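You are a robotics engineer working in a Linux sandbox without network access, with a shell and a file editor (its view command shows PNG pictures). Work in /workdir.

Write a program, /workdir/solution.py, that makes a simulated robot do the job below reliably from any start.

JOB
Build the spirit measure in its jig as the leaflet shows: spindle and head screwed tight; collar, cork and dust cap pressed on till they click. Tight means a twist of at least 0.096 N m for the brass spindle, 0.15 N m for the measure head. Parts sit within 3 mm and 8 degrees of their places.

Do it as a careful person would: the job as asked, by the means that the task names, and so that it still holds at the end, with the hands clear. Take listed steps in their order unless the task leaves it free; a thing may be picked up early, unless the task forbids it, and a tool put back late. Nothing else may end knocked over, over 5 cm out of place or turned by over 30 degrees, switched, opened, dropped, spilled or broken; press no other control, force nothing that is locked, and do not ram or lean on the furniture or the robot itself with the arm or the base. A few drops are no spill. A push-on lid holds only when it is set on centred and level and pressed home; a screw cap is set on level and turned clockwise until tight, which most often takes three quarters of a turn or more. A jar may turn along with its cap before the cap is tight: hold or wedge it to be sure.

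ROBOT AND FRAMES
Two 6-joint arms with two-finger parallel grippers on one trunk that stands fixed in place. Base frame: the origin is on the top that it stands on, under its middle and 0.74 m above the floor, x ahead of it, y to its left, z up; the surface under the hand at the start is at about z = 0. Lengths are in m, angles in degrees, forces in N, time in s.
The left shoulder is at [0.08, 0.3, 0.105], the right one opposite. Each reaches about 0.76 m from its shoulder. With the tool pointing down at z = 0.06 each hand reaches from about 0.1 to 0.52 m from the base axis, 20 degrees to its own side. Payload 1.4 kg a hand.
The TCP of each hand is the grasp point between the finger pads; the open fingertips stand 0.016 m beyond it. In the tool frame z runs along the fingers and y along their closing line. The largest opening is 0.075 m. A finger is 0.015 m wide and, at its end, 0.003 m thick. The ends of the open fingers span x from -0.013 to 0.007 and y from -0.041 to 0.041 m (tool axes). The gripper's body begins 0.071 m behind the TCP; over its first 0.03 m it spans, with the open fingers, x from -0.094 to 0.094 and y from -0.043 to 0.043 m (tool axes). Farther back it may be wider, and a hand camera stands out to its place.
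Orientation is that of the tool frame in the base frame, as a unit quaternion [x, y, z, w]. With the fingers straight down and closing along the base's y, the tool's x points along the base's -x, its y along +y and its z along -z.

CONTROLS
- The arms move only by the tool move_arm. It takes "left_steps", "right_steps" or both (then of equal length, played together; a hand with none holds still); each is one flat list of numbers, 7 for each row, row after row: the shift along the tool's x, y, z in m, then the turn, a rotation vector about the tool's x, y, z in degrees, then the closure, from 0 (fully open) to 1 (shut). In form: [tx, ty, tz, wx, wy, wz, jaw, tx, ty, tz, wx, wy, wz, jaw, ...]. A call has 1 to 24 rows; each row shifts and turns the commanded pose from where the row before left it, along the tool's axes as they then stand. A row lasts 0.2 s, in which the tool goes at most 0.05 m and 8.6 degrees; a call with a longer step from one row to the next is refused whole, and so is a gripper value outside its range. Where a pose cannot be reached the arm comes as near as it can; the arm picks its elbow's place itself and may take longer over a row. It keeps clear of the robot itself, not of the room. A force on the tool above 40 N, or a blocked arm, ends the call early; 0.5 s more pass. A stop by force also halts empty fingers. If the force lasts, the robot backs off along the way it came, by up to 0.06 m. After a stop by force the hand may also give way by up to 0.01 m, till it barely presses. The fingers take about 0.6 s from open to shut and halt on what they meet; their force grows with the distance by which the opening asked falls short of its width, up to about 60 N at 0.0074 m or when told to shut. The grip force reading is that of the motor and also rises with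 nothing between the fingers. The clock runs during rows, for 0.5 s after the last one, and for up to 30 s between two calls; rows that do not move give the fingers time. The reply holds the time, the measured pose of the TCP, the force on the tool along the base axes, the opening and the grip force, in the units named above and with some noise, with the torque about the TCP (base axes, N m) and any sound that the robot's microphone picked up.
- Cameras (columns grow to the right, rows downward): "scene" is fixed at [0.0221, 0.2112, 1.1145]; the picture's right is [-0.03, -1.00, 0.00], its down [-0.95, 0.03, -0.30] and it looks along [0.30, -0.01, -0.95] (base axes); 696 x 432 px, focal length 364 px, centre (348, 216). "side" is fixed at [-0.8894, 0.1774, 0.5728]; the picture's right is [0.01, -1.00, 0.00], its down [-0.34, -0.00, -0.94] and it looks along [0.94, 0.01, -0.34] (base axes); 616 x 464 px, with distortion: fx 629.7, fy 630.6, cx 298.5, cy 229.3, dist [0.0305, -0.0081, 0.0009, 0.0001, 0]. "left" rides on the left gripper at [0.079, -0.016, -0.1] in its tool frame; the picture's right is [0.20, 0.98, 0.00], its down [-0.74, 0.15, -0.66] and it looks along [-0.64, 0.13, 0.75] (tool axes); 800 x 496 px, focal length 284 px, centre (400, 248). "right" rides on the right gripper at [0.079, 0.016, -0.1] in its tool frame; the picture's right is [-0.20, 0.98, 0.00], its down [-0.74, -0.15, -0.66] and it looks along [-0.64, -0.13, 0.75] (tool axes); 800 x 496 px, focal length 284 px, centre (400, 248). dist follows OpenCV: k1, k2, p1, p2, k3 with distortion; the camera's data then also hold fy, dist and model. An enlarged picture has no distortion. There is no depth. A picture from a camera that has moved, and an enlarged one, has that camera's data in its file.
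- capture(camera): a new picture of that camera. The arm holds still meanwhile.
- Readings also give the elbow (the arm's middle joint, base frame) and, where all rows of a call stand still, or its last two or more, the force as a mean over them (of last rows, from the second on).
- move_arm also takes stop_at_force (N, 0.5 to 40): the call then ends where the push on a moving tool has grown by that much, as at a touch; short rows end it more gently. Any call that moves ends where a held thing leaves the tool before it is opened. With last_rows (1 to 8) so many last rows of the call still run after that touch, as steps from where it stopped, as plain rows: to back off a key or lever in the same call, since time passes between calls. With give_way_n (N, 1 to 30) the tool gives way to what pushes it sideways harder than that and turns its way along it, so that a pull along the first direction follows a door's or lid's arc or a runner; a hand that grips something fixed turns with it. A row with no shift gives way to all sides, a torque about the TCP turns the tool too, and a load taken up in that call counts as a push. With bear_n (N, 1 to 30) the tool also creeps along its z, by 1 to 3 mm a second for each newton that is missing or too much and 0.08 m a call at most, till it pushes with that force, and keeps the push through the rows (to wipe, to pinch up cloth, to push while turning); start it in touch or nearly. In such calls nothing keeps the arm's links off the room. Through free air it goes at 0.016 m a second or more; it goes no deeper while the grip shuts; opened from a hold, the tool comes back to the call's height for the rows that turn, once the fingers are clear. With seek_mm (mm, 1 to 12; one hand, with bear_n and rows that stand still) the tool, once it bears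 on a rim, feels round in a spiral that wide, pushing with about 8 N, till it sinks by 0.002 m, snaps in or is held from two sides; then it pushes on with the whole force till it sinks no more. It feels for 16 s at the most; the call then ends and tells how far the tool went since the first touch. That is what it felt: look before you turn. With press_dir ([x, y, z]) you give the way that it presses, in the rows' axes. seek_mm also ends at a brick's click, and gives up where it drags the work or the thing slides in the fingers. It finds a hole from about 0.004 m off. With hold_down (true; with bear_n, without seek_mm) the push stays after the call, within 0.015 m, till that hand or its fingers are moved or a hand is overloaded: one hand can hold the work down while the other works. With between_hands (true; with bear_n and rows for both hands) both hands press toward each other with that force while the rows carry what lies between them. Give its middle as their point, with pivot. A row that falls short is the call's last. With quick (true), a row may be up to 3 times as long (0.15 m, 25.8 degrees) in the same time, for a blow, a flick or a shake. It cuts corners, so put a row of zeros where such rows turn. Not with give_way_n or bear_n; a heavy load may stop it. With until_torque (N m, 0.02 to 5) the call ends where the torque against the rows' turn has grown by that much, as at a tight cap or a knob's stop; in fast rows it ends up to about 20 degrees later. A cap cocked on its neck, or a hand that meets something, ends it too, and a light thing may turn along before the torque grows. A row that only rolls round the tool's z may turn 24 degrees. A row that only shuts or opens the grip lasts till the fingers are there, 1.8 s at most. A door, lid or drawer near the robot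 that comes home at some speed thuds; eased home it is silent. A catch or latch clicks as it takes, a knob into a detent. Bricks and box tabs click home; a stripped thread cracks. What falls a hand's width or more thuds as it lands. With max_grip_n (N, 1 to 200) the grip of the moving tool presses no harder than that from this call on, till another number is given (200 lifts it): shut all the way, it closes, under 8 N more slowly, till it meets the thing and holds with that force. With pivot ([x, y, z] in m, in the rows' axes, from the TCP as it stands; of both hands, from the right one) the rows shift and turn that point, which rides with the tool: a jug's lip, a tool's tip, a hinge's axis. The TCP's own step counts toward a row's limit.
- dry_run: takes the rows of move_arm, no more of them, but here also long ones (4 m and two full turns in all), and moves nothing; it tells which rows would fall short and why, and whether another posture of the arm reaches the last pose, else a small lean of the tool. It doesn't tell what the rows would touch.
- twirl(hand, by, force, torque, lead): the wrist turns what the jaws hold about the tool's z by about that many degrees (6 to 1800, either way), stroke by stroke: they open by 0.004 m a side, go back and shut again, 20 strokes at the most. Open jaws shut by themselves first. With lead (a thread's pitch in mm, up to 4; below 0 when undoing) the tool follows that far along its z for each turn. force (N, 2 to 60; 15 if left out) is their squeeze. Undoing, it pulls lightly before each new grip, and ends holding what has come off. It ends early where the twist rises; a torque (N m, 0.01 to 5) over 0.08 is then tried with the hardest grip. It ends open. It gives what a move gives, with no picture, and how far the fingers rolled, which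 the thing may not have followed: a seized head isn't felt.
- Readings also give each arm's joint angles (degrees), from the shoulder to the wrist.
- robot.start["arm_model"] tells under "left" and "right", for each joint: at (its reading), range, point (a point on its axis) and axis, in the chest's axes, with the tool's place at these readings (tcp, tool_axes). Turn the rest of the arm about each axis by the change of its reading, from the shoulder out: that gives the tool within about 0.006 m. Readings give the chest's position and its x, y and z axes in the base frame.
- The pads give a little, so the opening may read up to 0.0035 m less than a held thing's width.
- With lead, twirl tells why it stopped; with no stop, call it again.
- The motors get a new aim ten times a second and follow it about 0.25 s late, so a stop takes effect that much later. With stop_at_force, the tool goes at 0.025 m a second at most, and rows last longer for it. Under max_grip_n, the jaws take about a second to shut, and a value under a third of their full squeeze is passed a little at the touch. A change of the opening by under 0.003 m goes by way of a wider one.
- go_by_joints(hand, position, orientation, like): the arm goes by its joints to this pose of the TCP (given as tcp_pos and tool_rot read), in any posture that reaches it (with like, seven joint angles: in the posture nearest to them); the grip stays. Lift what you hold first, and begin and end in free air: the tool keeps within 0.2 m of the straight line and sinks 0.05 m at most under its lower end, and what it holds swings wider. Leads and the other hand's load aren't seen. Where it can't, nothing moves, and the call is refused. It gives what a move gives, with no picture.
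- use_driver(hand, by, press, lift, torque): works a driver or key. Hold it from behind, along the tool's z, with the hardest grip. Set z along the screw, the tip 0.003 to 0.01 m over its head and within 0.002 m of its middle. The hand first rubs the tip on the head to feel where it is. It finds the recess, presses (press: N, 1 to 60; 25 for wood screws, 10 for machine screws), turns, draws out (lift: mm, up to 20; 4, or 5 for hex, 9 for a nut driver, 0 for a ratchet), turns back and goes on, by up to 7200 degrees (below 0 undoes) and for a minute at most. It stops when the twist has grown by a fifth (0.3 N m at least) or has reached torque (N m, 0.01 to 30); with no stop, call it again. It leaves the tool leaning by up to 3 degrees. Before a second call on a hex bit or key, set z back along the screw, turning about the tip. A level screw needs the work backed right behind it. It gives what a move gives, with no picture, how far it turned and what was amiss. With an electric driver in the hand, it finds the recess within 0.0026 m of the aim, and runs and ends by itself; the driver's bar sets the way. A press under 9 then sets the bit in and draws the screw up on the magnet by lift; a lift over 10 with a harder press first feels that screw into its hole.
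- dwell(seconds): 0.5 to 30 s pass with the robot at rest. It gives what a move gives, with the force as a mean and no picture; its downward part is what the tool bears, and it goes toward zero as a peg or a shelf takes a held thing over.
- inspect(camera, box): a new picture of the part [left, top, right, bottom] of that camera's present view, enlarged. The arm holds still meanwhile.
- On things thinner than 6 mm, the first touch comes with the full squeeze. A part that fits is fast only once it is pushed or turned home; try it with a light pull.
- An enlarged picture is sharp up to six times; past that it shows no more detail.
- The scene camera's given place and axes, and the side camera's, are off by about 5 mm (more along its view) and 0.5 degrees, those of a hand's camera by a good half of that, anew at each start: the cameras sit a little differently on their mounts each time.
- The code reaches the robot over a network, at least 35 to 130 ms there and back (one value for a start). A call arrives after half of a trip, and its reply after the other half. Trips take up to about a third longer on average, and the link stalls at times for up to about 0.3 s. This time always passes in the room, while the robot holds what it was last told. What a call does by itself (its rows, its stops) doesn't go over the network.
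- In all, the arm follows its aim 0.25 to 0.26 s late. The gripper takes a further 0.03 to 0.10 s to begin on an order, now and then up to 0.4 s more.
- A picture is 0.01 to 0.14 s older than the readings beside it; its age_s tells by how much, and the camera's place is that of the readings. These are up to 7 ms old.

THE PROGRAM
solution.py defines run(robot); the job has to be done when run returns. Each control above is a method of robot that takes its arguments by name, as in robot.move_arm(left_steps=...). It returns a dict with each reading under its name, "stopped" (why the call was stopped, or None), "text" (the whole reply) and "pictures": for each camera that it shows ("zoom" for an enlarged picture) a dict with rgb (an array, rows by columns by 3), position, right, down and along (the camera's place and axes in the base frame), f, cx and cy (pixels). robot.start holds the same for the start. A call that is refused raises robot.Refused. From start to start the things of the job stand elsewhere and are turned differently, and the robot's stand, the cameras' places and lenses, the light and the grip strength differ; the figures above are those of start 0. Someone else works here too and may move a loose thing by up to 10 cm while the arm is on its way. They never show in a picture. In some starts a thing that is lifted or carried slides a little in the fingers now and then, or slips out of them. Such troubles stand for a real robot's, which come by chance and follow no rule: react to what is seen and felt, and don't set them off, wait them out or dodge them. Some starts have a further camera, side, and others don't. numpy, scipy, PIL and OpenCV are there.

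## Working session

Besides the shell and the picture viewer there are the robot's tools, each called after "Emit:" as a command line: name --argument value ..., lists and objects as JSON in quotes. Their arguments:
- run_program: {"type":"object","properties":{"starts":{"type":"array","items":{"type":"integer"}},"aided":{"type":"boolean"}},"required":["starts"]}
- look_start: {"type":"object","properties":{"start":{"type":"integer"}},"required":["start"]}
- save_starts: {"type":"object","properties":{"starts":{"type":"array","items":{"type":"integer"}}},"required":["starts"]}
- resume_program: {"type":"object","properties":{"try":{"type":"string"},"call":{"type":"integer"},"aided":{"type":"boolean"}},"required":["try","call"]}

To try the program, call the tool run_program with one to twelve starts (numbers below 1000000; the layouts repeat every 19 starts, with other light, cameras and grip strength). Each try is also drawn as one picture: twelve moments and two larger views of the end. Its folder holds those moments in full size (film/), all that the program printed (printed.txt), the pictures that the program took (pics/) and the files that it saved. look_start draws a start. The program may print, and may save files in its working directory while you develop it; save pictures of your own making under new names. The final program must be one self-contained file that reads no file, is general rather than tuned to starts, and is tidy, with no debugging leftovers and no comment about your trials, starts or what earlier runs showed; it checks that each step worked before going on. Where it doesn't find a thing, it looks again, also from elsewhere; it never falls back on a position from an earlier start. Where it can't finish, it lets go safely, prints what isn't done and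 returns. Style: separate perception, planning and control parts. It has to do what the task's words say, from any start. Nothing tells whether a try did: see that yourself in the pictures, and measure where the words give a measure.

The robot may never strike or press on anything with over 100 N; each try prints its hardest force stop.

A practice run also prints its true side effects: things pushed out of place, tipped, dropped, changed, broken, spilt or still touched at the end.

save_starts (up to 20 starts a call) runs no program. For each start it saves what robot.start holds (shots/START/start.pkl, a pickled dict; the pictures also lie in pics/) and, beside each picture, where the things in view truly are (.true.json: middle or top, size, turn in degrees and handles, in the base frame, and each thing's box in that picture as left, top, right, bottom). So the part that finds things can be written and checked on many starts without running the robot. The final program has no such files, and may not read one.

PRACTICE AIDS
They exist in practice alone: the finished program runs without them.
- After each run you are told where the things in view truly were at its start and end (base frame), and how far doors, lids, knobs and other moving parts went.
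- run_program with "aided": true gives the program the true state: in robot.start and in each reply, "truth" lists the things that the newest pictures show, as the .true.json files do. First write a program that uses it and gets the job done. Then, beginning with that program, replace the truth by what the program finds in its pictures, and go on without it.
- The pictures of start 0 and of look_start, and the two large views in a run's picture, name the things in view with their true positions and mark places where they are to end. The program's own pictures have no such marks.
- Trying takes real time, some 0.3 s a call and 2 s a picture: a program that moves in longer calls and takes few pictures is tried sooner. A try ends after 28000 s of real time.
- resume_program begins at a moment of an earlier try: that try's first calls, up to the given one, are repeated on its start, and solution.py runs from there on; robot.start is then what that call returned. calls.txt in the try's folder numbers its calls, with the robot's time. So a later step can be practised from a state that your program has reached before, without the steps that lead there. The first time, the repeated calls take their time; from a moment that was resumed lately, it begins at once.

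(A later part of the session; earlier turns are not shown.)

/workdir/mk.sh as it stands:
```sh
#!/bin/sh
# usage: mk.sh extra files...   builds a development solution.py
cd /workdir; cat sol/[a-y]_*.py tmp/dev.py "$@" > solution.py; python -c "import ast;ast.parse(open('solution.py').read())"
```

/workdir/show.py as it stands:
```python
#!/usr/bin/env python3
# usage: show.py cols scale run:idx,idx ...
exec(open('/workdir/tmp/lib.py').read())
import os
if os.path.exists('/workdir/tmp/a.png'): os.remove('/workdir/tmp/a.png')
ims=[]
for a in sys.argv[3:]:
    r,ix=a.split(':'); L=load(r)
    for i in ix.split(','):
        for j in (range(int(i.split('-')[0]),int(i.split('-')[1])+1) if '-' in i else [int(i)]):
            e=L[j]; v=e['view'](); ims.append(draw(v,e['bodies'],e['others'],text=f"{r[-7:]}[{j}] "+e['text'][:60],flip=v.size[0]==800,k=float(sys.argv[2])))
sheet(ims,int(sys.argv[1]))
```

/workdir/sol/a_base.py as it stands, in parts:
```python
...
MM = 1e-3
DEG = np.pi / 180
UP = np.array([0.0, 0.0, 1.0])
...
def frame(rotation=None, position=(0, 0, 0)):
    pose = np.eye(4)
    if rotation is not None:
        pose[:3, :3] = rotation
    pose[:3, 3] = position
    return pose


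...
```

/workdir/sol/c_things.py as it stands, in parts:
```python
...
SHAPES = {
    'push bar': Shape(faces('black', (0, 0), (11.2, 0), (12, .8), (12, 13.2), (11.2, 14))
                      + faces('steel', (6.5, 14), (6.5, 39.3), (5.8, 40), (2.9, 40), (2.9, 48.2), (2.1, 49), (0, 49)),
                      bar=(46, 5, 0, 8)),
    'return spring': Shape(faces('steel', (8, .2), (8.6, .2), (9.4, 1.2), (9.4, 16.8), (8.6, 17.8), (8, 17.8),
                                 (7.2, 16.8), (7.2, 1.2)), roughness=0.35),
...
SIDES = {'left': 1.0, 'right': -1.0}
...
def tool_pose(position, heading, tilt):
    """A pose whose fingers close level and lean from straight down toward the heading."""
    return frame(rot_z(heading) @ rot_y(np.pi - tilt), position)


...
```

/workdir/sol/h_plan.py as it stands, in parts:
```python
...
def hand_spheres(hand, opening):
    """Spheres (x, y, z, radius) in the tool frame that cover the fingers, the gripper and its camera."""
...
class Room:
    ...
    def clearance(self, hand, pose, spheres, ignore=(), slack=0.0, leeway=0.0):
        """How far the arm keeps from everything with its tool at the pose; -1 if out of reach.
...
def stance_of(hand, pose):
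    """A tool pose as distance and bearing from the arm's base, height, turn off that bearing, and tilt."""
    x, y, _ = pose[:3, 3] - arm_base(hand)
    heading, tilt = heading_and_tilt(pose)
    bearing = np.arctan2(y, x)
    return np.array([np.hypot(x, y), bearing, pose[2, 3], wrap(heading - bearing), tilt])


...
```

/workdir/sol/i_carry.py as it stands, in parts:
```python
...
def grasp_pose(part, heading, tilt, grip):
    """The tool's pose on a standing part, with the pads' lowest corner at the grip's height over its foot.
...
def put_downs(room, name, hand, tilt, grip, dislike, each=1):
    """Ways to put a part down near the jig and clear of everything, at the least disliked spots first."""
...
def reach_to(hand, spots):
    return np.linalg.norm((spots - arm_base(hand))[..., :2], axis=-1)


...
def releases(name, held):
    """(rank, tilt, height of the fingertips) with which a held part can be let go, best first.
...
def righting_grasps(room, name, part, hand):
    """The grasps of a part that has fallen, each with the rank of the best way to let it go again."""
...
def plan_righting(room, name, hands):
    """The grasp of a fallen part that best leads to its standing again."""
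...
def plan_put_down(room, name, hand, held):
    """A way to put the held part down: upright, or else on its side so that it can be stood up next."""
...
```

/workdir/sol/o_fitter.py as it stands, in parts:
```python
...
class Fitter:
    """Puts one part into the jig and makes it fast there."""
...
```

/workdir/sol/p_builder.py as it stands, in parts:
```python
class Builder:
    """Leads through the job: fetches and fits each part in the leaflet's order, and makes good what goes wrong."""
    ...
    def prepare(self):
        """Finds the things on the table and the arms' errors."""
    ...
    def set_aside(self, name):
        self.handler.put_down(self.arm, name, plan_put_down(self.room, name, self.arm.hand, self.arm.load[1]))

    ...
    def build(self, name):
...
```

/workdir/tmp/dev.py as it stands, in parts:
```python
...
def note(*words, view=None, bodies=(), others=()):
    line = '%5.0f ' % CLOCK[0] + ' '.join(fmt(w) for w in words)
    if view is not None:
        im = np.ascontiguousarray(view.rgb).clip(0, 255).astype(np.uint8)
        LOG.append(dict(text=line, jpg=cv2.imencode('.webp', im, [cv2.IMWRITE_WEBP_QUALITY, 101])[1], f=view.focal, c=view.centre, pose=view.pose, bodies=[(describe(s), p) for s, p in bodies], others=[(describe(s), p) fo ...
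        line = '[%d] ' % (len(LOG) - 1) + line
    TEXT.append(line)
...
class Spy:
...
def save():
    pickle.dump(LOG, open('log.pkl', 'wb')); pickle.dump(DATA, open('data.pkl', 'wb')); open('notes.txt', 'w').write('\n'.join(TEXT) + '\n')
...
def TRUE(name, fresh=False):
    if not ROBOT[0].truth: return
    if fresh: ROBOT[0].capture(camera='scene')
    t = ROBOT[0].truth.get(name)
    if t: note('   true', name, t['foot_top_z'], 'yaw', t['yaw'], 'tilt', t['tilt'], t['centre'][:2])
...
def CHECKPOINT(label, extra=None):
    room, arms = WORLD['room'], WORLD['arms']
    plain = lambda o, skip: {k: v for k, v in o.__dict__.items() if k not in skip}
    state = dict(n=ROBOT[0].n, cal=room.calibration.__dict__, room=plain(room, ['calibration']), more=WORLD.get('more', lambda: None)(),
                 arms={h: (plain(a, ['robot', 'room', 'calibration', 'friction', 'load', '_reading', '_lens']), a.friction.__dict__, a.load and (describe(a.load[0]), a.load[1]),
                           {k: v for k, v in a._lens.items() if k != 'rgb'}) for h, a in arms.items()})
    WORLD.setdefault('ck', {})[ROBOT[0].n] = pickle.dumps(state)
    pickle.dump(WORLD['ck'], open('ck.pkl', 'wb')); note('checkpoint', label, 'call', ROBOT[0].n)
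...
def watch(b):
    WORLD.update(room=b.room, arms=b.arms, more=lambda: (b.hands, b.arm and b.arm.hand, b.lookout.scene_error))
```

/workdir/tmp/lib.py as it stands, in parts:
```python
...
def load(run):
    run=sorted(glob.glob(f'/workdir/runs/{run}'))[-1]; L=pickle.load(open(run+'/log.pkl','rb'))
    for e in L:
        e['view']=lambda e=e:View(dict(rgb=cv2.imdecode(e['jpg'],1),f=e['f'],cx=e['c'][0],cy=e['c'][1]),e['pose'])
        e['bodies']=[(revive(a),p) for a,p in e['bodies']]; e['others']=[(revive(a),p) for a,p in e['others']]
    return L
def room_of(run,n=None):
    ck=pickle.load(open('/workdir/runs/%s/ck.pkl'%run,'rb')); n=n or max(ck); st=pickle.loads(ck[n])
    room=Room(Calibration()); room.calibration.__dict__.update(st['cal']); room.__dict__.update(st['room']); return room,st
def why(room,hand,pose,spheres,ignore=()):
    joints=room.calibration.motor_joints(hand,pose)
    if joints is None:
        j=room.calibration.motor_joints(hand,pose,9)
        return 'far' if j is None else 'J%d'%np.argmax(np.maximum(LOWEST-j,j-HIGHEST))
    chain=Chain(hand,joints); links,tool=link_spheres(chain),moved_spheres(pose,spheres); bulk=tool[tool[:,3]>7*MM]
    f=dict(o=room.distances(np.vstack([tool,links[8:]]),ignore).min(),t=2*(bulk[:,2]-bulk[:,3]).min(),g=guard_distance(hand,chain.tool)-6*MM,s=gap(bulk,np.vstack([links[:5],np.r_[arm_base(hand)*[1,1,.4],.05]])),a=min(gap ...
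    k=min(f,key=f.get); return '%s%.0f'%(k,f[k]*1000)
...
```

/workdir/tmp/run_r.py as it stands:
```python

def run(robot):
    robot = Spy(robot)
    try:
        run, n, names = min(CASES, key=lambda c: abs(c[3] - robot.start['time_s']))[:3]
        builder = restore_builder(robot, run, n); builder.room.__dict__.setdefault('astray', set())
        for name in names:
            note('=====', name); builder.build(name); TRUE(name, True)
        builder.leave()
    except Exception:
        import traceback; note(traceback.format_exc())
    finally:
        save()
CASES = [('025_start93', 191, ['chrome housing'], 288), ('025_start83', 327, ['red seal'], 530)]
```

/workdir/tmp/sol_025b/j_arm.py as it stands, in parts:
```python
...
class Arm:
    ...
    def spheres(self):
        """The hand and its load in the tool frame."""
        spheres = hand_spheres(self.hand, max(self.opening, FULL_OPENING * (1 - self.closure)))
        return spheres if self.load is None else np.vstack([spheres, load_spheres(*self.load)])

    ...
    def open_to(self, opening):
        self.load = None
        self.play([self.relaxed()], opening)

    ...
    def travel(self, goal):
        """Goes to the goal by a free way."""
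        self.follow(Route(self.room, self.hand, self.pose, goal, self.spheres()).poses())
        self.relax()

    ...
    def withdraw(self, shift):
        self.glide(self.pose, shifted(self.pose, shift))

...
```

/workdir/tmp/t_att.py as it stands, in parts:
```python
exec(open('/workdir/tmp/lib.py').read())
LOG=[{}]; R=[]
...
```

```bash
cd /workdir; ls runs | tail -3; for r in $(ls -d runs/02[67]*); do echo == $r; grep -v "line \[\|stack \|guide \|check " $r/notes.txt | cut -c1-170; done
```

```text
025_start93
026_start93
027_start83
== runs/026_start93
    0 ===== chrome housing
[0]     0 seen: housing 0.29/-1, spindle 0.72/1, red 0.56/2, green 0.50/3, cork 0.68/3, cap 0.72/3 
[1]   294 attitude chrome housing 0.65 302 0.80 7.25 lean 177.40 [361.8  234.14   5.7 ] low -5.82
  294 grasp left 48.00 -42.33 grip -2.00
[2]   312 seen: red 0.45/2, green 0.37/49!!, collar 0.18/293!!, cork 0.52/15, cap 0.83/2 
[3]   312 locate chrome housing 0.68 [-3.89 -0.33  3.93] z 20.12
[4]   312 locate chrome housing 0.74 [-0.31  0.19  0.13] z 20.25
  316 reach [ -0.14  -0.31 -56.48]
[5]   318 locate chrome housing 0.84 [-0.29 -0.28  0.33] z 20.58
  318 reach [-1.2  -0.81 -0.49]
  321 shut chrome housing 46.70 16.30
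[6]   323 held chrome housing 0.90 [-2.34  0.02  6.29] [ 0.02  0.02 -0.05] [42.4   0.06]
  336 lower 0.81 14.44 lean 89.34
  337 lower 0.21 13.87 lean 88.36
  341    true chrome housing [-0.003, 0.051] yaw -159.00 tilt 90 [0.347, 0.405]
[7]   347 attitude chrome housing 0.50 347 0.74 4.42 lean 92.54 [343.54 404.82  25.6 ] low 1.21
  347 grasp left -44.00 -68.38 grip -5.00
[8]   363 seen: green 0.42/3, head 0.17/444!!, collar 0.62/5 
[9]   363 locate chrome housing 0.61 [ 1.74  2.53 -3.01] z 23.05
[10]   363 locate chrome housing 0.57 [ 0.41  0.3  -0.97] z 22.08
  363 reach [ -2.17   3.3  -46.39]
[11]   368 locate chrome housing 0.56 [ 0.1  -0.33 -0.01] z 22.07
  368 reach [ 1.04 -0.29 -0.04]
  370 shut chrome housing 47.20 15.50
[12]   373 held chrome housing 0.67 [ 4.63  0.07 19.33] [0.12 0.07 0.03] [-43.69   0.55]
  385 lower -1.33 2.29 lean 6.22
  386 lower -3.25 0.50 lean 6.52
  388 lower -3.44 0.23 lean 6.34
  391    true chrome housing [0.0, 0.021] yaw -61.00 tilt 0 [0.34, 0.404]
[13]   396 attitude chrome housing 0.61 732 0.77 9.80 lean 1.01 [338.49 406.41  10.53] low -0.37
  396 grasp left 10.00 20.95 grip 5.00
[14]   408 seen: housing 0.32/1 
[15]   408 locate chrome housing 0.66 [-0.09  0.3  -0.36] z -0.27
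[16]   408 locate chrome housing 0.70 [ 0.14  0.07 -0.13] z -0.39
  408 reach [ -0.74  -0.25 -63.82]
[17]   413 locate chrome housing 0.61 [-0.33 -1.33  0.49] z 0.09
  413 reach [ 0.04 -0.87  0.92]
  416 shut chrome housing 46.90 16.40
[18]   419 held chrome housing 0.68 [ 2.55  0.15 20.73] [ 0.36  0.15 -0.18] [-10.17  -0.63]
  430 dip h 52.43 off [-0.41  1.57] lean 2.18 w 46.90 [-3.7, 1.3, -0.3] [0.0, -0.03, 0.02] [-0.04  1.07 -0.41  0.14  0.06  0.07]
  430 seen h 52.53 off [-0.35  0.56] lean 2.19 w 46.90 [-3.7, 1.3, -0.3] [0.0, -0.03, 0.02] [-0.04  0.95 -0.35  0.13 -0.    0.05]
[23]   434 seat chrome housing 0.57 [-0.13  0.48 52.16] [ 0.34 -0.33]
  434    true chrome housing [0.052, 0.073] yaw -102.00 tilt 0 [0.399, 0.166]
== runs/027_start83
    0 ===== red seal
[0]     0 seen: head 0.57/2, cork 0.64/3, cap 0.69/2 
[1]   538 seen: tube 0.66/0, green 0.54/6, head 0.59/4, collar 0.73/2, cork 0.69/3, cap 0.73/0 
[3]   550 seat red seal 0.29 [-1.23  0.97 71.81] [-0.02  0.73]
[5]   550 seat red seal 0.37 [-0.95  1.43 72.7 ] [0.1  0.32]
[6]   550 attitude red seal 0.73 146 0.79 6.43 lean 154.52 [ 400.81 -170.78   69.93] low 59.37
[8]   585 seat red seal 0.79 [-1.22  0.26 59.49] [-0.92 -0.91]
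  585    true red seal [0.06, 0.065] yaw -76.00 tilt 0 [0.4, -0.166]
```

```bash
cd /workdir
cat > tmp/run_t.py <<'EOF'

class Done(Exception): pass
def run(robot):
    robot = Spy(robot)
    try:
        rnd = np.random.default_rng(int(abs(robot.start['left_tcp_pos'][0]) * 1e4))
        b = Builder(robot); watch(b); b.prepare(); room = b.room
        def fit(self, arm): raise Done()
        Fitter.fit = fit; Builder.ATTEMPTS = 12
        names = ['push bar', 'return spring', 'brass spindle', 'sight tube', 'measure head', 'copper collar', 'tapered cork', 'dust cap']
        for name in rnd.permutation(names)[:6]:
            name = str(name); note('=====', name)
            try:
                try: b.build(name)
                except Done: pass
                arm = b.arm; put = plan_put_down(room, name, arm.hand, arm.load[1])
                tilt = 70 if SHAPES[name].height > 25 * MM and name != 'sight tube' else 88
                for turn in (70, -70, 50, -50, 85, -85, 0):
                    pose = tool_pose(put.part[:3, 3] + UP * (0.075 if tilt == 70 else .1), stance_of(arm.hand, put.part)[1] + turn * DEG, tilt * DEG)
                    if room.clearance(arm.hand, pose, arm.spheres()) > 5 * MM: break
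                arm.travel(pose); arm.open_to(.075); arm.withdraw(UP * .04); robot.dwell(seconds=1); TRUE(name, True); CHECKPOINT('dropped ' + name)
                try: b.build(name)
                except Done: note('RECOVERED', name); b.set_aside(name)
            except Failure as f:
                note('GAVE UP', name, f)
                if b.arm.load is not None: b.arm.open_to(.075)
            room.astray.discard(name)
    except Exception:
        import traceback; note(traceback.format_exc())
    finally:
        save()
EOF
./mk.sh tmp/run_t.py
```

```text
(no output)
```

Emit:
run_program --starts '[0,2,5,9]' --aided true

```text
start 0: the program ran to its end; ended at 601 s after 350 calls; force stops 0; side effects: none; picture: runs/028_start0/film.png
truly, at the start (base frame, m): push bar middle [0.258, 0.138, 0.025], turned 127.0 degrees; return spring middle [0.662, 0.418, 0.009], turned -123.0 degrees; chrome housing middle [0.685, 0.509, 0.011], turned -85.0 degrees; red seal middle [0.6, 0.23, 0.015], turned -158.0 degrees; sight tube middle [0.458, 0.133, 0.017], turned -101.0 degrees; green seal middle [0.668, 0.258, 0.015], turned -158.0 degrees; brass spindle middle [0.488, 0.256, 0.027], turned -70.0 degrees; measure head middle [0.355, 0.004, 0.031], turned 41.0 degrees; copper collar middle [0.077, 0.127, 0.006], turned -121.0 degrees; tapered cork middle [0.519, 0.07, 0.014], turned 14.0 degrees; dust cap middle [0.202, -0.006, 0.007], turned -87.0 degrees; seal rest middle [0.634, 0.244, 0.006], turned -158.0 degrees; leaflet middle [0.684, 0.025, 0.133], turned -138.0 degrees
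truly, at the end (base frame, m): push bar middle [0.218, 0.11, 0.025], turned -180.0 degrees; return spring middle [0.34, 0.405, 0.009], turned -55.0 degrees; chrome housing middle [0.685, 0.509, 0.011], turned -85.0 degrees; red seal middle [0.6, 0.23, 0.015], turned -158.0 degrees; sight tube middle [0.37, 0.285, 0.017], turned 164.0 degrees; green seal middle [0.668, 0.258, 0.015], turned -158.0 degrees; brass spindle middle [0.507, 0.227, 0.008], turned -72.0 degrees; measure head middle [0.355, 0.004, 0.031], turned 41.0 degrees; copper collar middle [0.077, 0.128, 0.006], turned -121.0 degrees; tapered cork middle [0.519, 0.07, 0.014], turned 14.0 degrees; dust cap middle [0.202, -0.006, 0.007], turned -87.0 degrees; seal rest middle [0.634, 0.244, 0.006], turned -158.0 degrees; leaflet middle [0.684, 0.025, 0.133], turned -138.0 degrees

start 2: the program ran to its end; ended at 807 s after 477 calls; force stops 0; side effects: none; picture: runs/028_start2/film.png
truly, at the start (base frame, m): push bar middle [0.325, -0.296, 0.025], turned -93.0 degrees; return spring middle [0.412, 0.124, 0.009], turned 101.0 degrees; chrome housing middle [0.056, -0.106, 0.011], turned -4.0 degrees; red seal middle [0.196, -0.023, 0.015], turned -71.0 degrees; sight tube middle [0.633, -0.203, 0.017], turned -8.0 degrees; green seal middle [0.171, 0.046, 0.015], turned -71.0 degrees; brass spindle middle [0.45, -0.068, 0.027], turned 78.0 degrees; measure head middle [0.487, -0.28, 0.031], turned -167.0 degrees; copper collar middle [0.572, -0.341, 0.006], turned -19.0 degrees; tapered cork middle [0.297, -0.197, 0.014], turned 101.0 degrees; dust cap middle [0.594, -0.408, 0.007], turned 126.0 degrees; seal rest middle [0.184, 0.011, 0.006], turned -71.0 degrees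; leaflet middle [0.668, -0.014, 0.133], turned -48.0 degrees
truly, at the end (base frame, m): push bar middle [0.325, -0.296, 0.025], turned -93.0 degrees; return spring middle [0.404, 0.11, 0.009], turned 99.0 degrees; chrome housing middle [0.056, -0.106, 0.011], turned -4.0 degrees; red seal middle [0.196, -0.023, 0.015], turned -71.0 degrees; sight tube middle [0.307, -0.046, 0.017], turned 30.0 degrees; green seal middle [0.171, 0.046, 0.015], turned -71.0 degrees; brass spindle middle [0.34, -0.403, 0.027], turned -47.0 degrees; measure head middle [0.402, -0.464, 0.031], turned -130.0 degrees; copper collar middle [0.403, -0.314, 0.006], turned -58.0 degrees; tapered cork middle [0.246, -0.138, 0.014], turned -63.0 degrees; dust cap middle [0.594, -0.408, 0.007], turned 126.0 degrees
brass spindle: the brass spindle is not as it was seen; trying again

start 5: the program ran to its end; ended at 719 s after 439 calls; force stops 0; side effects: none; picture: runs/028_start5/film.png
truly, at the start (base frame, m): push bar middle [0.339, -0.031, 0.025], turned 100.0 degrees; return spring middle [0.379, 0.149, 0.009], turned 15.0 degrees; chrome housing middle [0.4, -0.194, 0.011], turned -2.0 degrees; red seal middle [0.23, -0.118, 0.015], turned -55.0 degrees; sight tube middle [0.224, -0.361, 0.017], turned -9.0 degrees; green seal middle [0.188, -0.057, 0.015], turned -55.0 degrees; brass spindle middle [0.188, -0.21, 0.027], turned 108.0 degrees; measure head middle [0.368, -0.328, 0.031], turned 47.0 degrees; copper collar middle [0.293, -0.354, 0.006], turned -111.0 degrees; tapered cork middle [0.104, -0.2, 0.014], turned 84.0 degrees; dust cap middle [0.329, -0.588, 0.007], turned -27.0 degrees; leaflet middle [0.558, -0.25, 0.133], turned -84.0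 degrees; seal rest middle [0.209, -0.088, 0.006], turned -55.0 degrees
truly, at the end (base frame, m):

start 9: the program ran to its end; ended at 1392 s after 718 calls; force stops 0; side effects: none; picture: runs/028_start9/film.png
truly, at the start (base frame, m): push bar middle [0.292, 0.036, 0.025], turned 155.0 degrees; return spring middle [0.1, -0.091, 0.009], turned 29.0 degrees; chrome housing middle [0.234, -0.181, 0.011], turned 32.0 degrees; red seal middle [0.189, 0.126, 0.015], turned -48.0 degrees; sight tube middle [0.479, -0.231, 0.017], turned 166.0 degrees; green seal middle [0.14, 0.181, 0.015], turned -48.0 degrees; brass spindle middle [0.363, 0.075, 0.027], turned -115.0 degrees; measure head middle [0.399, -0.2, 0.031], turned -101.0 degrees; copper collar middle [0.422, -0.046, 0.006], turned -148.0 degrees; tapered cork middle [0.244, -0.27, 0.014], turned 56.0 degrees; dust cap middle [0.33, -0.364, 0.007], turned 57.0 degrees; seal rest middle [0.165, 0.154, 0.006], turned -48.0 degrees; leaflet middle [0.5, 0.176, 0.133], turned -44.0 degrees
truly, at the end (base frame, m): push bar middle [0.475, -0.086, 0.009], turned 48.0 degrees; return spring middle [0.384, -0.151, 0.009], turned -170.0 degrees; chrome housing middle [0.234, -0.181, 0.011], turned 32.0 degrees; red seal middle [0.189, 0.126, 0.015], turned -48.0 degrees; sight tube middle [0.479, -0.231, 0.017], turned 166.0 degrees; green seal middle [0.14, 0.181, 0.015], turned -48.0 degrees; brass spindle middle [0.384, -0.328, 0.027], turned 11.0 degrees; measure head middle [0.353, -0.239, 0.031], turned -166.0 degrees; copper collar middle [0.143, -0.004, 0.006], turned 30.0 degrees; tapered cork middle [0.392, -0.228, 0.011], turned -173.0 degrees; dust cap middle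 [0.33, -0.364, 0.007], turned 57.0 degrees; leaflet middle [0.5, 0.176, 0.133], turned -44.0 degrees; seal rest middle [0.165, 0.154, 0.006], turned -48.0 degrees
copper collar: the copper collar is no longer there; trying again
copper collar: the copper collar is not where it was seen; trying again
brass spindle: the right hand lost its part; trying again
tapered cork: no hand can take the tapered cork as it lies; trying again
tapered cork: no hand can take the tapered cork as it lies; trying again
tapered cork: no hand can take the tapered cork as it lies; trying again
tapered cork: no hand can take the tapered cork as it lies; trying again
return spring: the fingers missed the return spring; trying again
```

```bash
cd /workdir; for r in $(ls -d runs/028*); do echo == $r; grep "=====\|attitude\|true\|FAIL\|GAVE\|RECOV\|Error\|call .*stopped in\|UNSEEN" $r/notes.txt | sed 's/yaw [-0-9.]* //; s/the //g; s/  */ /g' | cut -c1-125; done
```

```text
== runs/028_start0
 128 ===== return spring
 167 true return spring [0.0, 0.018] tilt 0 [0.34, 0.404]
 194 true return spring [0.0, 0.018] tilt 0 [0.322, 0.351]
[35] 211 attitude return spring 0.72 122 0.78 5.61 lean 0.75 [318.39 351.04 11.02] low 2.21
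 226 RECOVERED return spring
 240 true return spring [0.0, 0.018] tilt 0 [0.34, 0.405]
 240 ===== dust cap
 257 GAVE UP dust cap left hand has no free way
 267 ===== push bar
 294 true push bar [-0.008, 0.027] tilt 102 [0.242, 0.136]
[53] 319 attitude push bar 0.63 268 0.83 6.71 lean 99.51 [241.79 134.1 9.36] low -0.60
 357 true push bar [0.0, 0.049] tilt 0 [0.311, 0.288]
[60] 364 attitude push bar 0.48 265 0.58 2.90 lean 1.06 [311.91 287.98 20.84] low -3.86
 384 RECOVERED push bar
 397 true push bar [0.0, 0.049] tilt 0 [0.218, 0.11]
 397 ===== sight tube
 425 true sight tube [-0.006, 0.046] tilt 90 [0.274, 0.246]
[73] 445 attitude sight tube 0.70 239 0.84 8.00 lean 91.11 [272.79 245.45 20.24] low -0.07
 498 true sight tube [0.0, 0.036] tilt 177 [0.25, -0.077]
[79] 517 attitude sight tube 0.81 271 0.99 12.83 lean 0.73 [252.05 -80.25 19.23] low 1.99
 534 RECOVERED sight tube
 550 true sight tube [0.0, 0.034] tilt 180 [0.37, 0.285]
 550 ===== copper collar
 566 GAVE UP copper collar left hand has no free way
 579 ===== brass spindle
 600 call 349 move_arm stopped in row 11 (left hand): held thing left tool; commanded pose []
 601 GAVE UP brass spindle left hand lost its part
== runs/028_start2
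 169 ===== return spring
 194 GAVE UP return spring right hand has no free way
 207 ===== brass spindle
 240 true brass spindle [-0.007, 0.023] tilt 95 [0.343, -0.384]
[43] 258 attitude brass spindle 0.71 165 0.77 6.30 lean 120.23 [ 342.9 -388.29 -1.01] low -16.46
 267 FAILURE brass spindle brass spindle is not as it was seen
 267 true brass spindle [-0.007, 0.023] tilt 95 [0.343, -0.384]
[46] 275 attitude brass spindle 0.77 154 0.85 7.79 lean 97.39 [ 345.19 -387.23 2.74] low -5.36
 310 true brass spindle [0.0, 0.053] tilt 0 [0.344, -0.411]
[52] 315 attitude brass spindle 0.80 162 0.86 8.65 lean 0.78 [ 343.24 -412.56 25.14] low -1.47
 332 RECOVERED brass spindle
 345 true brass spindle [0.0, 0.053] tilt 0 [0.34, -0.403]
 345 ===== copper collar
 377 true copper collar [0.0, 0.012] tilt 0 [0.434, -0.349]
[65] 396 attitude copper collar 0.83 189 0.88 10.35 lean 179.21 [ 431.85 -351.25 5.21] low -1.04
 411 RECOVERED copper collar
 425 true copper collar [0.0, 0.012] tilt 0 [0.403, -0.314]
 425 ===== sight tube
 460 true sight tube [0.0, 0.034] tilt 0 [0.308, -0.045]
 475 GAVE UP sight tube right hand has no free way
 487 ===== tapered cork
 515 true tapered cork [0.0, 0.028] tilt 180 [0.253, -0.208]
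[89] 545 attitude tapered cork 0.87 141 0.80 9.13 lean 179.73 [ 252.47 -211.59 13.1 ] low -0.94
 592 true tapered cork [-0.005, 0.026] tilt 94 [0.246, 0.081]
[95] 598 attitude tapered cork 0.73 139 0.86 6.63 lean 92.88 [246.62 81.22 6.92] low -4.39
 652 true tapered cork [0.0, 0.028] tilt 0 [0.255, -0.137]
[101] 668 attitude tapered cork 0.86 141 0.78 8.64 lean 0.34 [ 256.51 -139.67 11.26] low -2.81
 699 RECOVERED tapered cork
 713 true tapered cork [0.0, 0.028] tilt 0 [0.246, -0.138]
 713 ===== measure head
 743 true measure head [0.0, 0.062] tilt 0 [0.433, -0.439]
[114] 771 attitude measure head 0.63 288 0.88 7.38 lean 0.87 [ 432.34 -441.73 29.43] low -1.89
 795 RECOVERED measure head
 807 true measure head [0.0, 0.062] tilt 0 [0.402, -0.464]
== runs/028_start5
 125 ===== return spring
 183 true return spring [0.0, 0.018] tilt 0 [0.264, -0.011]
 221 true return spring [0.0, 0.018] tilt 180 [0.333, -0.469]
[39] 238 attitude return spring 0.61 125 0.93 4.70 lean 173.04 [ 329.63 -471.02 8.62] low -1.25
 268 true return spring [0.0, 0.018] tilt 180 [0.296, -0.486]
[45] 271 attitude return spring 0.62 122 0.89 4.64 lean 0.66 [ 290.95 -486.76 8.79] low -0.01
 285 RECOVERED return spring
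 299 true return spring [0.0, 0.018] tilt 179 [0.296, -0.487]
 299 ===== brass spindle
 326 true brass spindle [0.0, 0.053] tilt 0 [0.188, -0.21]
[58] 345 attitude brass spindle 0.79 154 0.91 8.52 lean 93.34 [ 291.14 -440.51 8.98] low 1.00
 382 true brass spindle [0.0, 0.053] tilt 0 [0.188, -0.21]
[65] 388 attitude brass spindle 0.76 162 0.94 8.41 lean 0.89 [ 352.78 -428.74 23.67] low -2.95
 404 RECOVERED brass spindle
 416 true brass spindle [0.0, 0.053] tilt 0 [0.188, -0.21]
 416 ===== copper collar
 432 GAVE UP copper collar right hand has no free way
 444 ===== sight tube
 458 GAVE UP sight tube right hand has no free way
 470 ===== tapered cork
 514 true tapered cork [0.0, 0.028] tilt 0 [0.104, -0.2]
 537 true tapered cork [0.0, 0.028] tilt 0 [0.104, -0.2]
[93] 554 attitude tapered cork 0.59 138 0.84 4.23 lean 90.97 [ 113.02 -505.02 14.98] low 3.21
 589 true tapered cork [0.0, 0.028] tilt 0 [0.104, -0.2]
[99] 594 attitude tapered cork 0.66 143 0.93 5.87 lean 1.06 [ 261.82 -547.46 11.73] low -2.48
 611 RECOVERED tapered cork
 625 true tapered cork [0.0, 0.028] tilt 0 [0.104, -0.2]
 625 ===== measure head
 653 true measure head [0.0, 0.062] tilt 0 [0.368, -0.328]
[112] 682 attitude measure head 0.58 290 0.83 5.96 lean 0.78 [ 411.81 -466.39 29.3 ] low -1.98
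 705 RECOVERED measure head
 719 true measure head [0.0, 0.062] tilt 0 [0.368, -0.328]
== runs/028_start9
 148 ===== measure head
 177 true measure head [0.0, 0.062] tilt 0 [0.382, -0.284]
[32] 205 attitude measure head 0.69 289 0.83 8.41 lean 1.10 [ 380.3 -285.73 28.7 ] low -2.70
 226 RECOVERED measure head
 241 true measure head [0.0, 0.062] tilt 0 [0.353, -0.239]
 241 ===== copper collar
 270 true copper collar [0.0, 0.012] tilt 0 [0.124, 0.028]
[45] 297 attitude copper collar 0.90 194 0.96 13.14 lean 179.59 [123.5 31.01 7.99] low 1.86
 326 FAILURE copper collar copper collar is no longer there
 326 true copper collar [0.0, 0.012] tilt 0 [0.071, 0.003]
[50] 333 attitude copper collar 0.08 196 0.03 0.02 lean 126.48 [105.22 6.57 10.94] low -7.31
 333 FAILURE copper collar copper collar is not where it was seen
 333 true copper collar [0.0, 0.012] tilt 0 [0.07, 0.002]
[52] 360 attitude copper collar 0.76 188 0.91 8.74 lean 179.22 [68.09 6.72 7.8 ] low 1.55
 421 true copper collar [0.0, 0.012] tilt 0 [0.143, -0.026]
 458 RECOVERED copper collar
 470 true copper collar [0.0, 0.012] tilt 0 [0.143, -0.004]
 470 ===== brass spindle
 499 true brass spindle [-0.006, 0.021] tilt 95 [0.405, -0.333]
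[70] 522 attitude brass spindle 0.78 158 0.91 8.57 lean 93.36 [ 401.07 -334.49 7.02] low -0.95
 543 call 297 move_arm stopped in row 9 (right hand): held thing left tool; commanded pose []
 544 FAILURE brass spindle right hand lost its part
 544 true brass spindle [-0.006, 0.021] tilt 95 [0.392, -0.364]
[76] 554 attitude brass spindle 0.74 158 0.90 7.49 lean 92.51 [ 389.44 -364.99 7.43] low -0.80
 590 true brass spindle [0.0, 0.053] tilt 0 [0.412, -0.295]
[82] 596 attitude brass spindle 0.81 163 0.90 9.25 lean 0.70 [ 411.32 -296.91 23.76] low -2.84
 613 RECOVERED brass spindle
 625 true brass spindle [0.0, 0.053] tilt 0 [0.384, -0.328]
 625 ===== push bar
 655 true push bar [-0.01, 0.028] tilt 102 [0.434, -0.092]
[95] 682 attitude push bar 0.72 299 0.88 9.81 lean 102.25 [432.96 -93.01 7.97] low -1.52
 741 true push bar [-0.011, 0.03] tilt 102 [0.47, -0.088]
[101] 770 attitude push bar 0.67 276 0.86 8.01 lean 102.17 [470.46 -88.3 6.69] low -2.78
 828 true push bar [-0.015, 0.034] tilt 102 [0.47, -0.088]
[107] 853 attitude push bar 0.71 262 0.87 8.76 lean 103.95 [470. -89.12 7.95] low -1.92
 915 true push bar [-0.01, 0.029] tilt 102 [0.472, -0.085]
[113] 942 attitude push bar 0.68 275 0.86 8.12 lean 102.21 [472.84 -84.91 6.84] low -2.64
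 1004 true push bar [-0.014, 0.033] tilt 102 [0.472, -0.088]
[119] 1028 attitude push bar 0.73 261 0.86 9.21 lean 103.44 [471.91 -88.23 7.66] low -2.10
 1084 true push bar [-0.008, 0.027] tilt 102 [0.475, -0.086]
[125] 1112 attitude push bar 0.64 268 0.86 7.07 lean 101.66 [476.82 -85.79 5.86] low -3.61
 1112 GAVE UP push bar push bar could not be fitted
 1112 ===== tapered cork
 1151 true tapered cork [-0.006, 0.028] tilt 94 [0.392, -0.228]
[133] 1175 attitude tapered cork 0.74 131 0.81 6.38 lean 94.75 [ 391.6 -230.24 6.37] low -4.70
 1175 FAILURE tapered cork no hand can take tapered cork as it lies
 1175 true tapered cork [-0.006, 0.028] tilt 94 [0.392, -0.228]
[135] 1185 attitude tapered cork 0.77 138 0.83 7.08 lean 94.74 [ 391.73 -229.39 6.1 ] low -4.97
 1185 FAILURE tapered cork no hand can take tapered cork as it lies
 1185 true tapered cork [-0.006, 0.028] tilt 94 [0.392, -0.228]
[138] 1210 attitude tapered cork 0.74 131 0.80 6.30 lean 94.74 [ 391.89 -231.01 6.21] low -4.86
 1210 FAILURE tapered cork no hand can take tapered cork as it lies
 1210 true tapered cork [-0.006, 0.028] tilt 94 [0.392, -0.228]
[141] 1235 attitude tapered cork 0.76 133 0.80 6.60 lean 94.74 [ 392.32 -231.17 5.97] low -5.11
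 1235 FAILURE tapered cork no hand can take tapered cork as it lies
 1235 true tapered cork [-0.006, 0.028] tilt 94 [0.392, -0.228]
 1240 GAVE UP tapered cork tapered cork could not be fitted
 1240 ===== return spring
 1272 true return spring [-0.003, 0.023] tilt 90 [0.3, -0.237]
[149] 1293 attitude return spring 0.58 130 0.64 3.22 lean 172.44 [ 295.84 -237.88 10.09] low 0.14
 1310 FAILURE return spring fingers missed return spring
 1310 true return spring [-0.003, 0.023] tilt 90 [0.3, -0.237]
[154] 1318 attitude return spring 0.58 107 0.61 2.85 lean 103.75 [ 295.18 -236.62 12.18] low 1.17
 1354 true return spring [0.0, 0.018] tilt 0 [0.385, -0.15]
[160] 1358 attitude return spring 0.76 124 0.82 6.64 lean 5.65 [ 382.27 -150.51 10.92] low 1.41
 1377 RECOVERED return spring
 1392 true return spring [0.0, 0.018] tilt 0 [0.384, -0.151]
```

```bash
cd /workdir; sed -n '/===== copper collar/,/RECOVERED/p' runs/028_start9/notes.txt | cut -c1-150 | sed -n 9,24p; sed -n '/===== push bar/,/GAVE/p' runs/028_start9/notes.txt | cut -c1-150 | sed -n 10,44p; grep checkpoint runs/028_start9/notes.txt | tr '\n' ';'; ./show.py 3 0.5 028_start9:47,49,95,101,133,149
```

```text
  254 shut copper collar 37.10 15.30
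[42]   256 held copper collar 0.91 [ 4.18 -0.08 19.85] [ 0.01 -0.08 -0.11] [-11.99   0.13]
  264 SHORT [ 0.21  1.18  0.63 -3.43  0.03  1.68]
  268 SHORT [ 0.08 -0.03  0.74 -2.46  0.14  1.38]
  270    true copper collar [0.0, 0.012] yaw -58.00 tilt 0 [0.124, 0.028]
  270 checkpoint dropped copper collar call 157
[43]   270 seen:  
[44]   281 seen: bar 0.74/0, spring 0.62/0, housing 0.47/1, spindle 0.63/2, red 0.70/0, tube 0.65/3, green 0.48/0, head 0.56/5, collar 0.68/-2, cork 0
[45]   297 attitude copper collar 0.90 194 0.96 13.14 lean 179.59 [123.5   31.01   7.99] low 1.86
  309 grasp left 12.00 -76.72 grip 3.50
[46]   320 seen: bar 0.56/5, housing 0.29/10, spindle 0.59/4, red 0.27/3, collar 0.54/5, cork 0.33/8 
[47]   320 locate copper collar 0.78 [-0.32  0.59  1.  ] z 1.79
[48]   320 locate copper collar 0.73 [-0.07  0.12  0.22] z 2.02
  324 reach [ -0.64  -0.26 -60.15]
[49]   326 locate copper collar 0.00 [-0.    0.02 -0.02] z 2.00
  326 FAILURE copper collar the copper collar is no longer there
[92]   642 held push bar 0.83 [ 4.97  0.13 33.75] [-0.09  0.13  0.  ] [-8.59  0.02]
  655    true push bar [-0.01, 0.028] yaw 28.00 tilt 102 [0.434, -0.092]
  655 checkpoint dropped push bar call 362
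[93]   655 seen: spring 0.17/609!!, spindle 0.54/1, tube 0.52/2 
[94]   666 seen: bar 0.59/-21, spring 0.62/0, housing 0.52/6, spindle 0.73/5, red 0.71/4, tube 0.65/5, green 0.53/0, head 0.55/6, collar 0.76/0, cork 
[95]   682 attitude push bar 0.72 299 0.88 9.81 lean 102.25 [432.96 -93.01   7.97] low -1.52
  697 grasp left 48.00 296.82 grip -5.00
[96]   716 seen: spindle 0.67/2, tube 0.47/5, head 0.46/2, cork 0.42/2, cap 0.48/2 
[97]   716 locate push bar 0.73 [ 1.79  1.77 -1.29] z 11.88
[98]   716 locate push bar 0.55 [-0.08  0.21  0.17] z 12.04
  716 reach [ -0.48   1.62 -60.66]
[99]   722 locate push bar 0.72 [-1.96 -1.31  0.52] z 12.57
  722 reach [ 0.85 -1.18  0.75]
  725 shut push bar 11.70 19.30
[100]   727 held push bar 0.63 [-19.61  -0.11  29.06] [ 0.25 -0.11  0.04] [46.11  0.14]
  732 check 0.72 0.49
  736 lower -3.14 4.35 lean 89.03
  738 lower -3.40 4.11 lean 88.99
  741    true push bar [-0.011, 0.03] yaw 48.00 tilt 102 [0.47, -0.088]
[101]   770 attitude push bar 0.67 276 0.86 8.01 lean 102.17 [470.46 -88.3    6.69] low -2.78
  786 grasp left 48.00 316.70 grip -2.00
[102]   803 seen: spindle 0.55/3, tube 0.47/2, head 0.22/2 
[103]   803 locate push bar 0.71 [ 0.9   3.06 -0.69] z 11.16
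[104]   803 locate push bar 0.60 [-0.25  0.14  0.17] z 11.33
  803 reach [ -2.2    4.21 -56.09]
[105]   808 locate push bar 0.65 [-1.87 -2.1   0.35] z 11.69
  808 reach [-0.26 -2.27  0.24]
  810 reach [-0.16  0.06  0.04]
  812 shut push bar 11.80 18.80
[106]   814 held push bar 0.59 [-16.18  -0.48  31.52] [-0.12 -0.48  0.32] [45.2   0.51]
  818 check 0.70 0.33
  822 lower -3.36 7.37 lean 89.08
  824 lower -3.71 7.04 lean 89.05
  828    true push bar [-0.015, 0.034] yaw 48.00 tilt 102 [0.47, -0.088]
[107]   853 attitude push bar 0.71 262 0.87 8.76 lean 103.95 [470.   -89.12   7.95] low -1.92
  177 checkpoint dropped measure head call 104;  270 checkpoint dropped copper collar call 157;  326 checkpoint trouble call 188;  333 checkpoint trouble call 194;  499 checkpoint dropped brass spindle call 271;  544 checkpoint trouble call 299;  655 checkpoint dropped push bar call 362; 1151 checkpoint dropped tapered cork call 565; 1175 checkpoint trouble call 583; 1185 checkpoint trouble call 589; 1210 checkpoint trouble call 607; 1235 checkpoint trouble call 625; 1272 checkpoint dropped return spring call 643; 1310 checkpoint trouble call 670;
```

View /workdir/tmp/a.png

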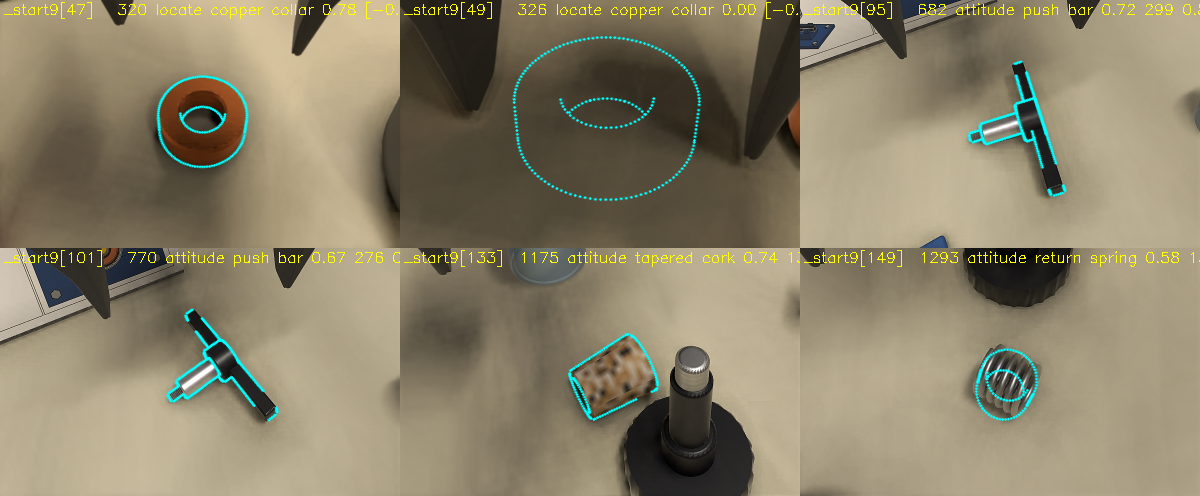

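```bash
cd /workdir; cat > tmp/t_r.py <<'EOF'
exec(open('/workdir/tmp/lib.py').read())
L=load('028_start9')
room,st=room_of('028_start9',583); n='tapered cork'; room.loose[n]=L[133]['bodies'][0][1]; part=room.loose[n]
print({k:v[:3,3] for k,v in room.loose.items()}); az=np.arctan2(part[1,2],part[0,2]); print(az/DEG)
for hand in SIDES:
  for h in (az,az+np.pi):
    print(hand,[why(room,hand,grasp_pose(part@frame(None,UP*.015),h,t*DEG,-.004),hand_spheres(hand,.041),(n,)) for t in range(-44,61,8)])
room,st=room_of('028_start9',362); n='push bar'; room.loose[n]=L[95]['bodies'][0][1]
room.arms['right']=room_of('028_start9',583)[0].arms['right']
for hand in SIDES: print(hand,[(r,round(g.tilt/DEG)) for r,g in righting_grasps(room,n,room.loose[n],hand) if g.grip<-.004])
g=plan_righting(room,n,list(SIDES)); print(g.hand,g.tilt/DEG); del room.loose[n]
for r,t,gr in releases(n,g.held):
    t0=time.time(); print(r,t/DEG,gr,len(list(islice(put_downs(room,n,g.hand,t,gr,lambda s:abs(reach_to(g.hand,s)-.3),13),26))),time.time()-t0)
EOF
python tmp/t_r.py
```

```text
{'return spring': array([ 0.1 , -0.09,  0.  ]), 'chrome housing': array([ 0.23, -0.18, -0.  ]), 'red seal': array([0.19, 0.13, 0.01]), 'sight tube': array([ 0.48, -0.23, -0.  ]), 'green seal': array([0.14, 0.18, 0.01]), 'dust cap': array([ 0.33, -0.36, -0.  ]), 'measure head': array([ 0.35, -0.24, -0.  ]), 'copper collar': array([ 0.14, -0.  , -0.  ]), 'brass spindle': array([ 0.39, -0.33, -0.  ]), 'push bar': array([ 0.49, -0.1 ,  0.01]), 'tapered cork': array([ 0.39, -0.24,  0.01])}
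94.33974509729916
left ['J5', 'J5', 'J5', 'J5', 'far', 'far', 'far', 'far', 'far', 'far', 'far', 'far', 'far', 'far']
left ['far', 'far', 'far', 'far', 'far', 'far', 'far', 'far', 'far', 'far', 'far', 'o-6', 'o-6', 't-44']
right ['t-22', 'o-6', 'o-7', 'o-7', 'o-7', 'o-6', 'o-8', 'o-8', 'o-7', 'o-6', 'o-6', 'o-6', 'o-6', 'J5']
right ['t-22', 'o-6', 'o-6', 'o-7', 'o-8', 'o-8', 'o-8', 'o-7', 'o-7', 'o-7', 'o-6', 'J5', 'J5', 'J5']
left [(10, 20), (10, 24), (10, 28), (10, 32), (10, 36), (10, 40), (3, 44), (2, 48)]
right [(3, -32), (10, -28), (10, -24), (10, -20), (10, -16), (10, -12), (10, -8), (10, -4), (10, 0), (10, 4), (10, 8), (10, 12), (10, 16), (10, 20), (10, 24), (10, 28), (10, 32), (10, -24), (10, -20), (10, -16), (10, -12), (10, -8), (10, -4), (10, 0), (10, 4), (10, 8), (10, 12), (10, 16), (10, 20), (10, 24), (10, 28), (10, 32)]
left 48.0
2 -44.251133250414355 0.019191683498091656 0 0.08301353454589844
3 -39.25113325041436 0.020085681688409702 0 0.08400344848632812
10 35.748866749585645 0.007113865451901232 26 0.445908784866333
11 30.74886674958564 0.009458388655006675 26 0.43273091316223145
12 25.74886674958564 0.011730927809316286 23 0.4447815418243408
13 20.748866749585645 0.013914187519669132 5 0.20389795303344727
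```

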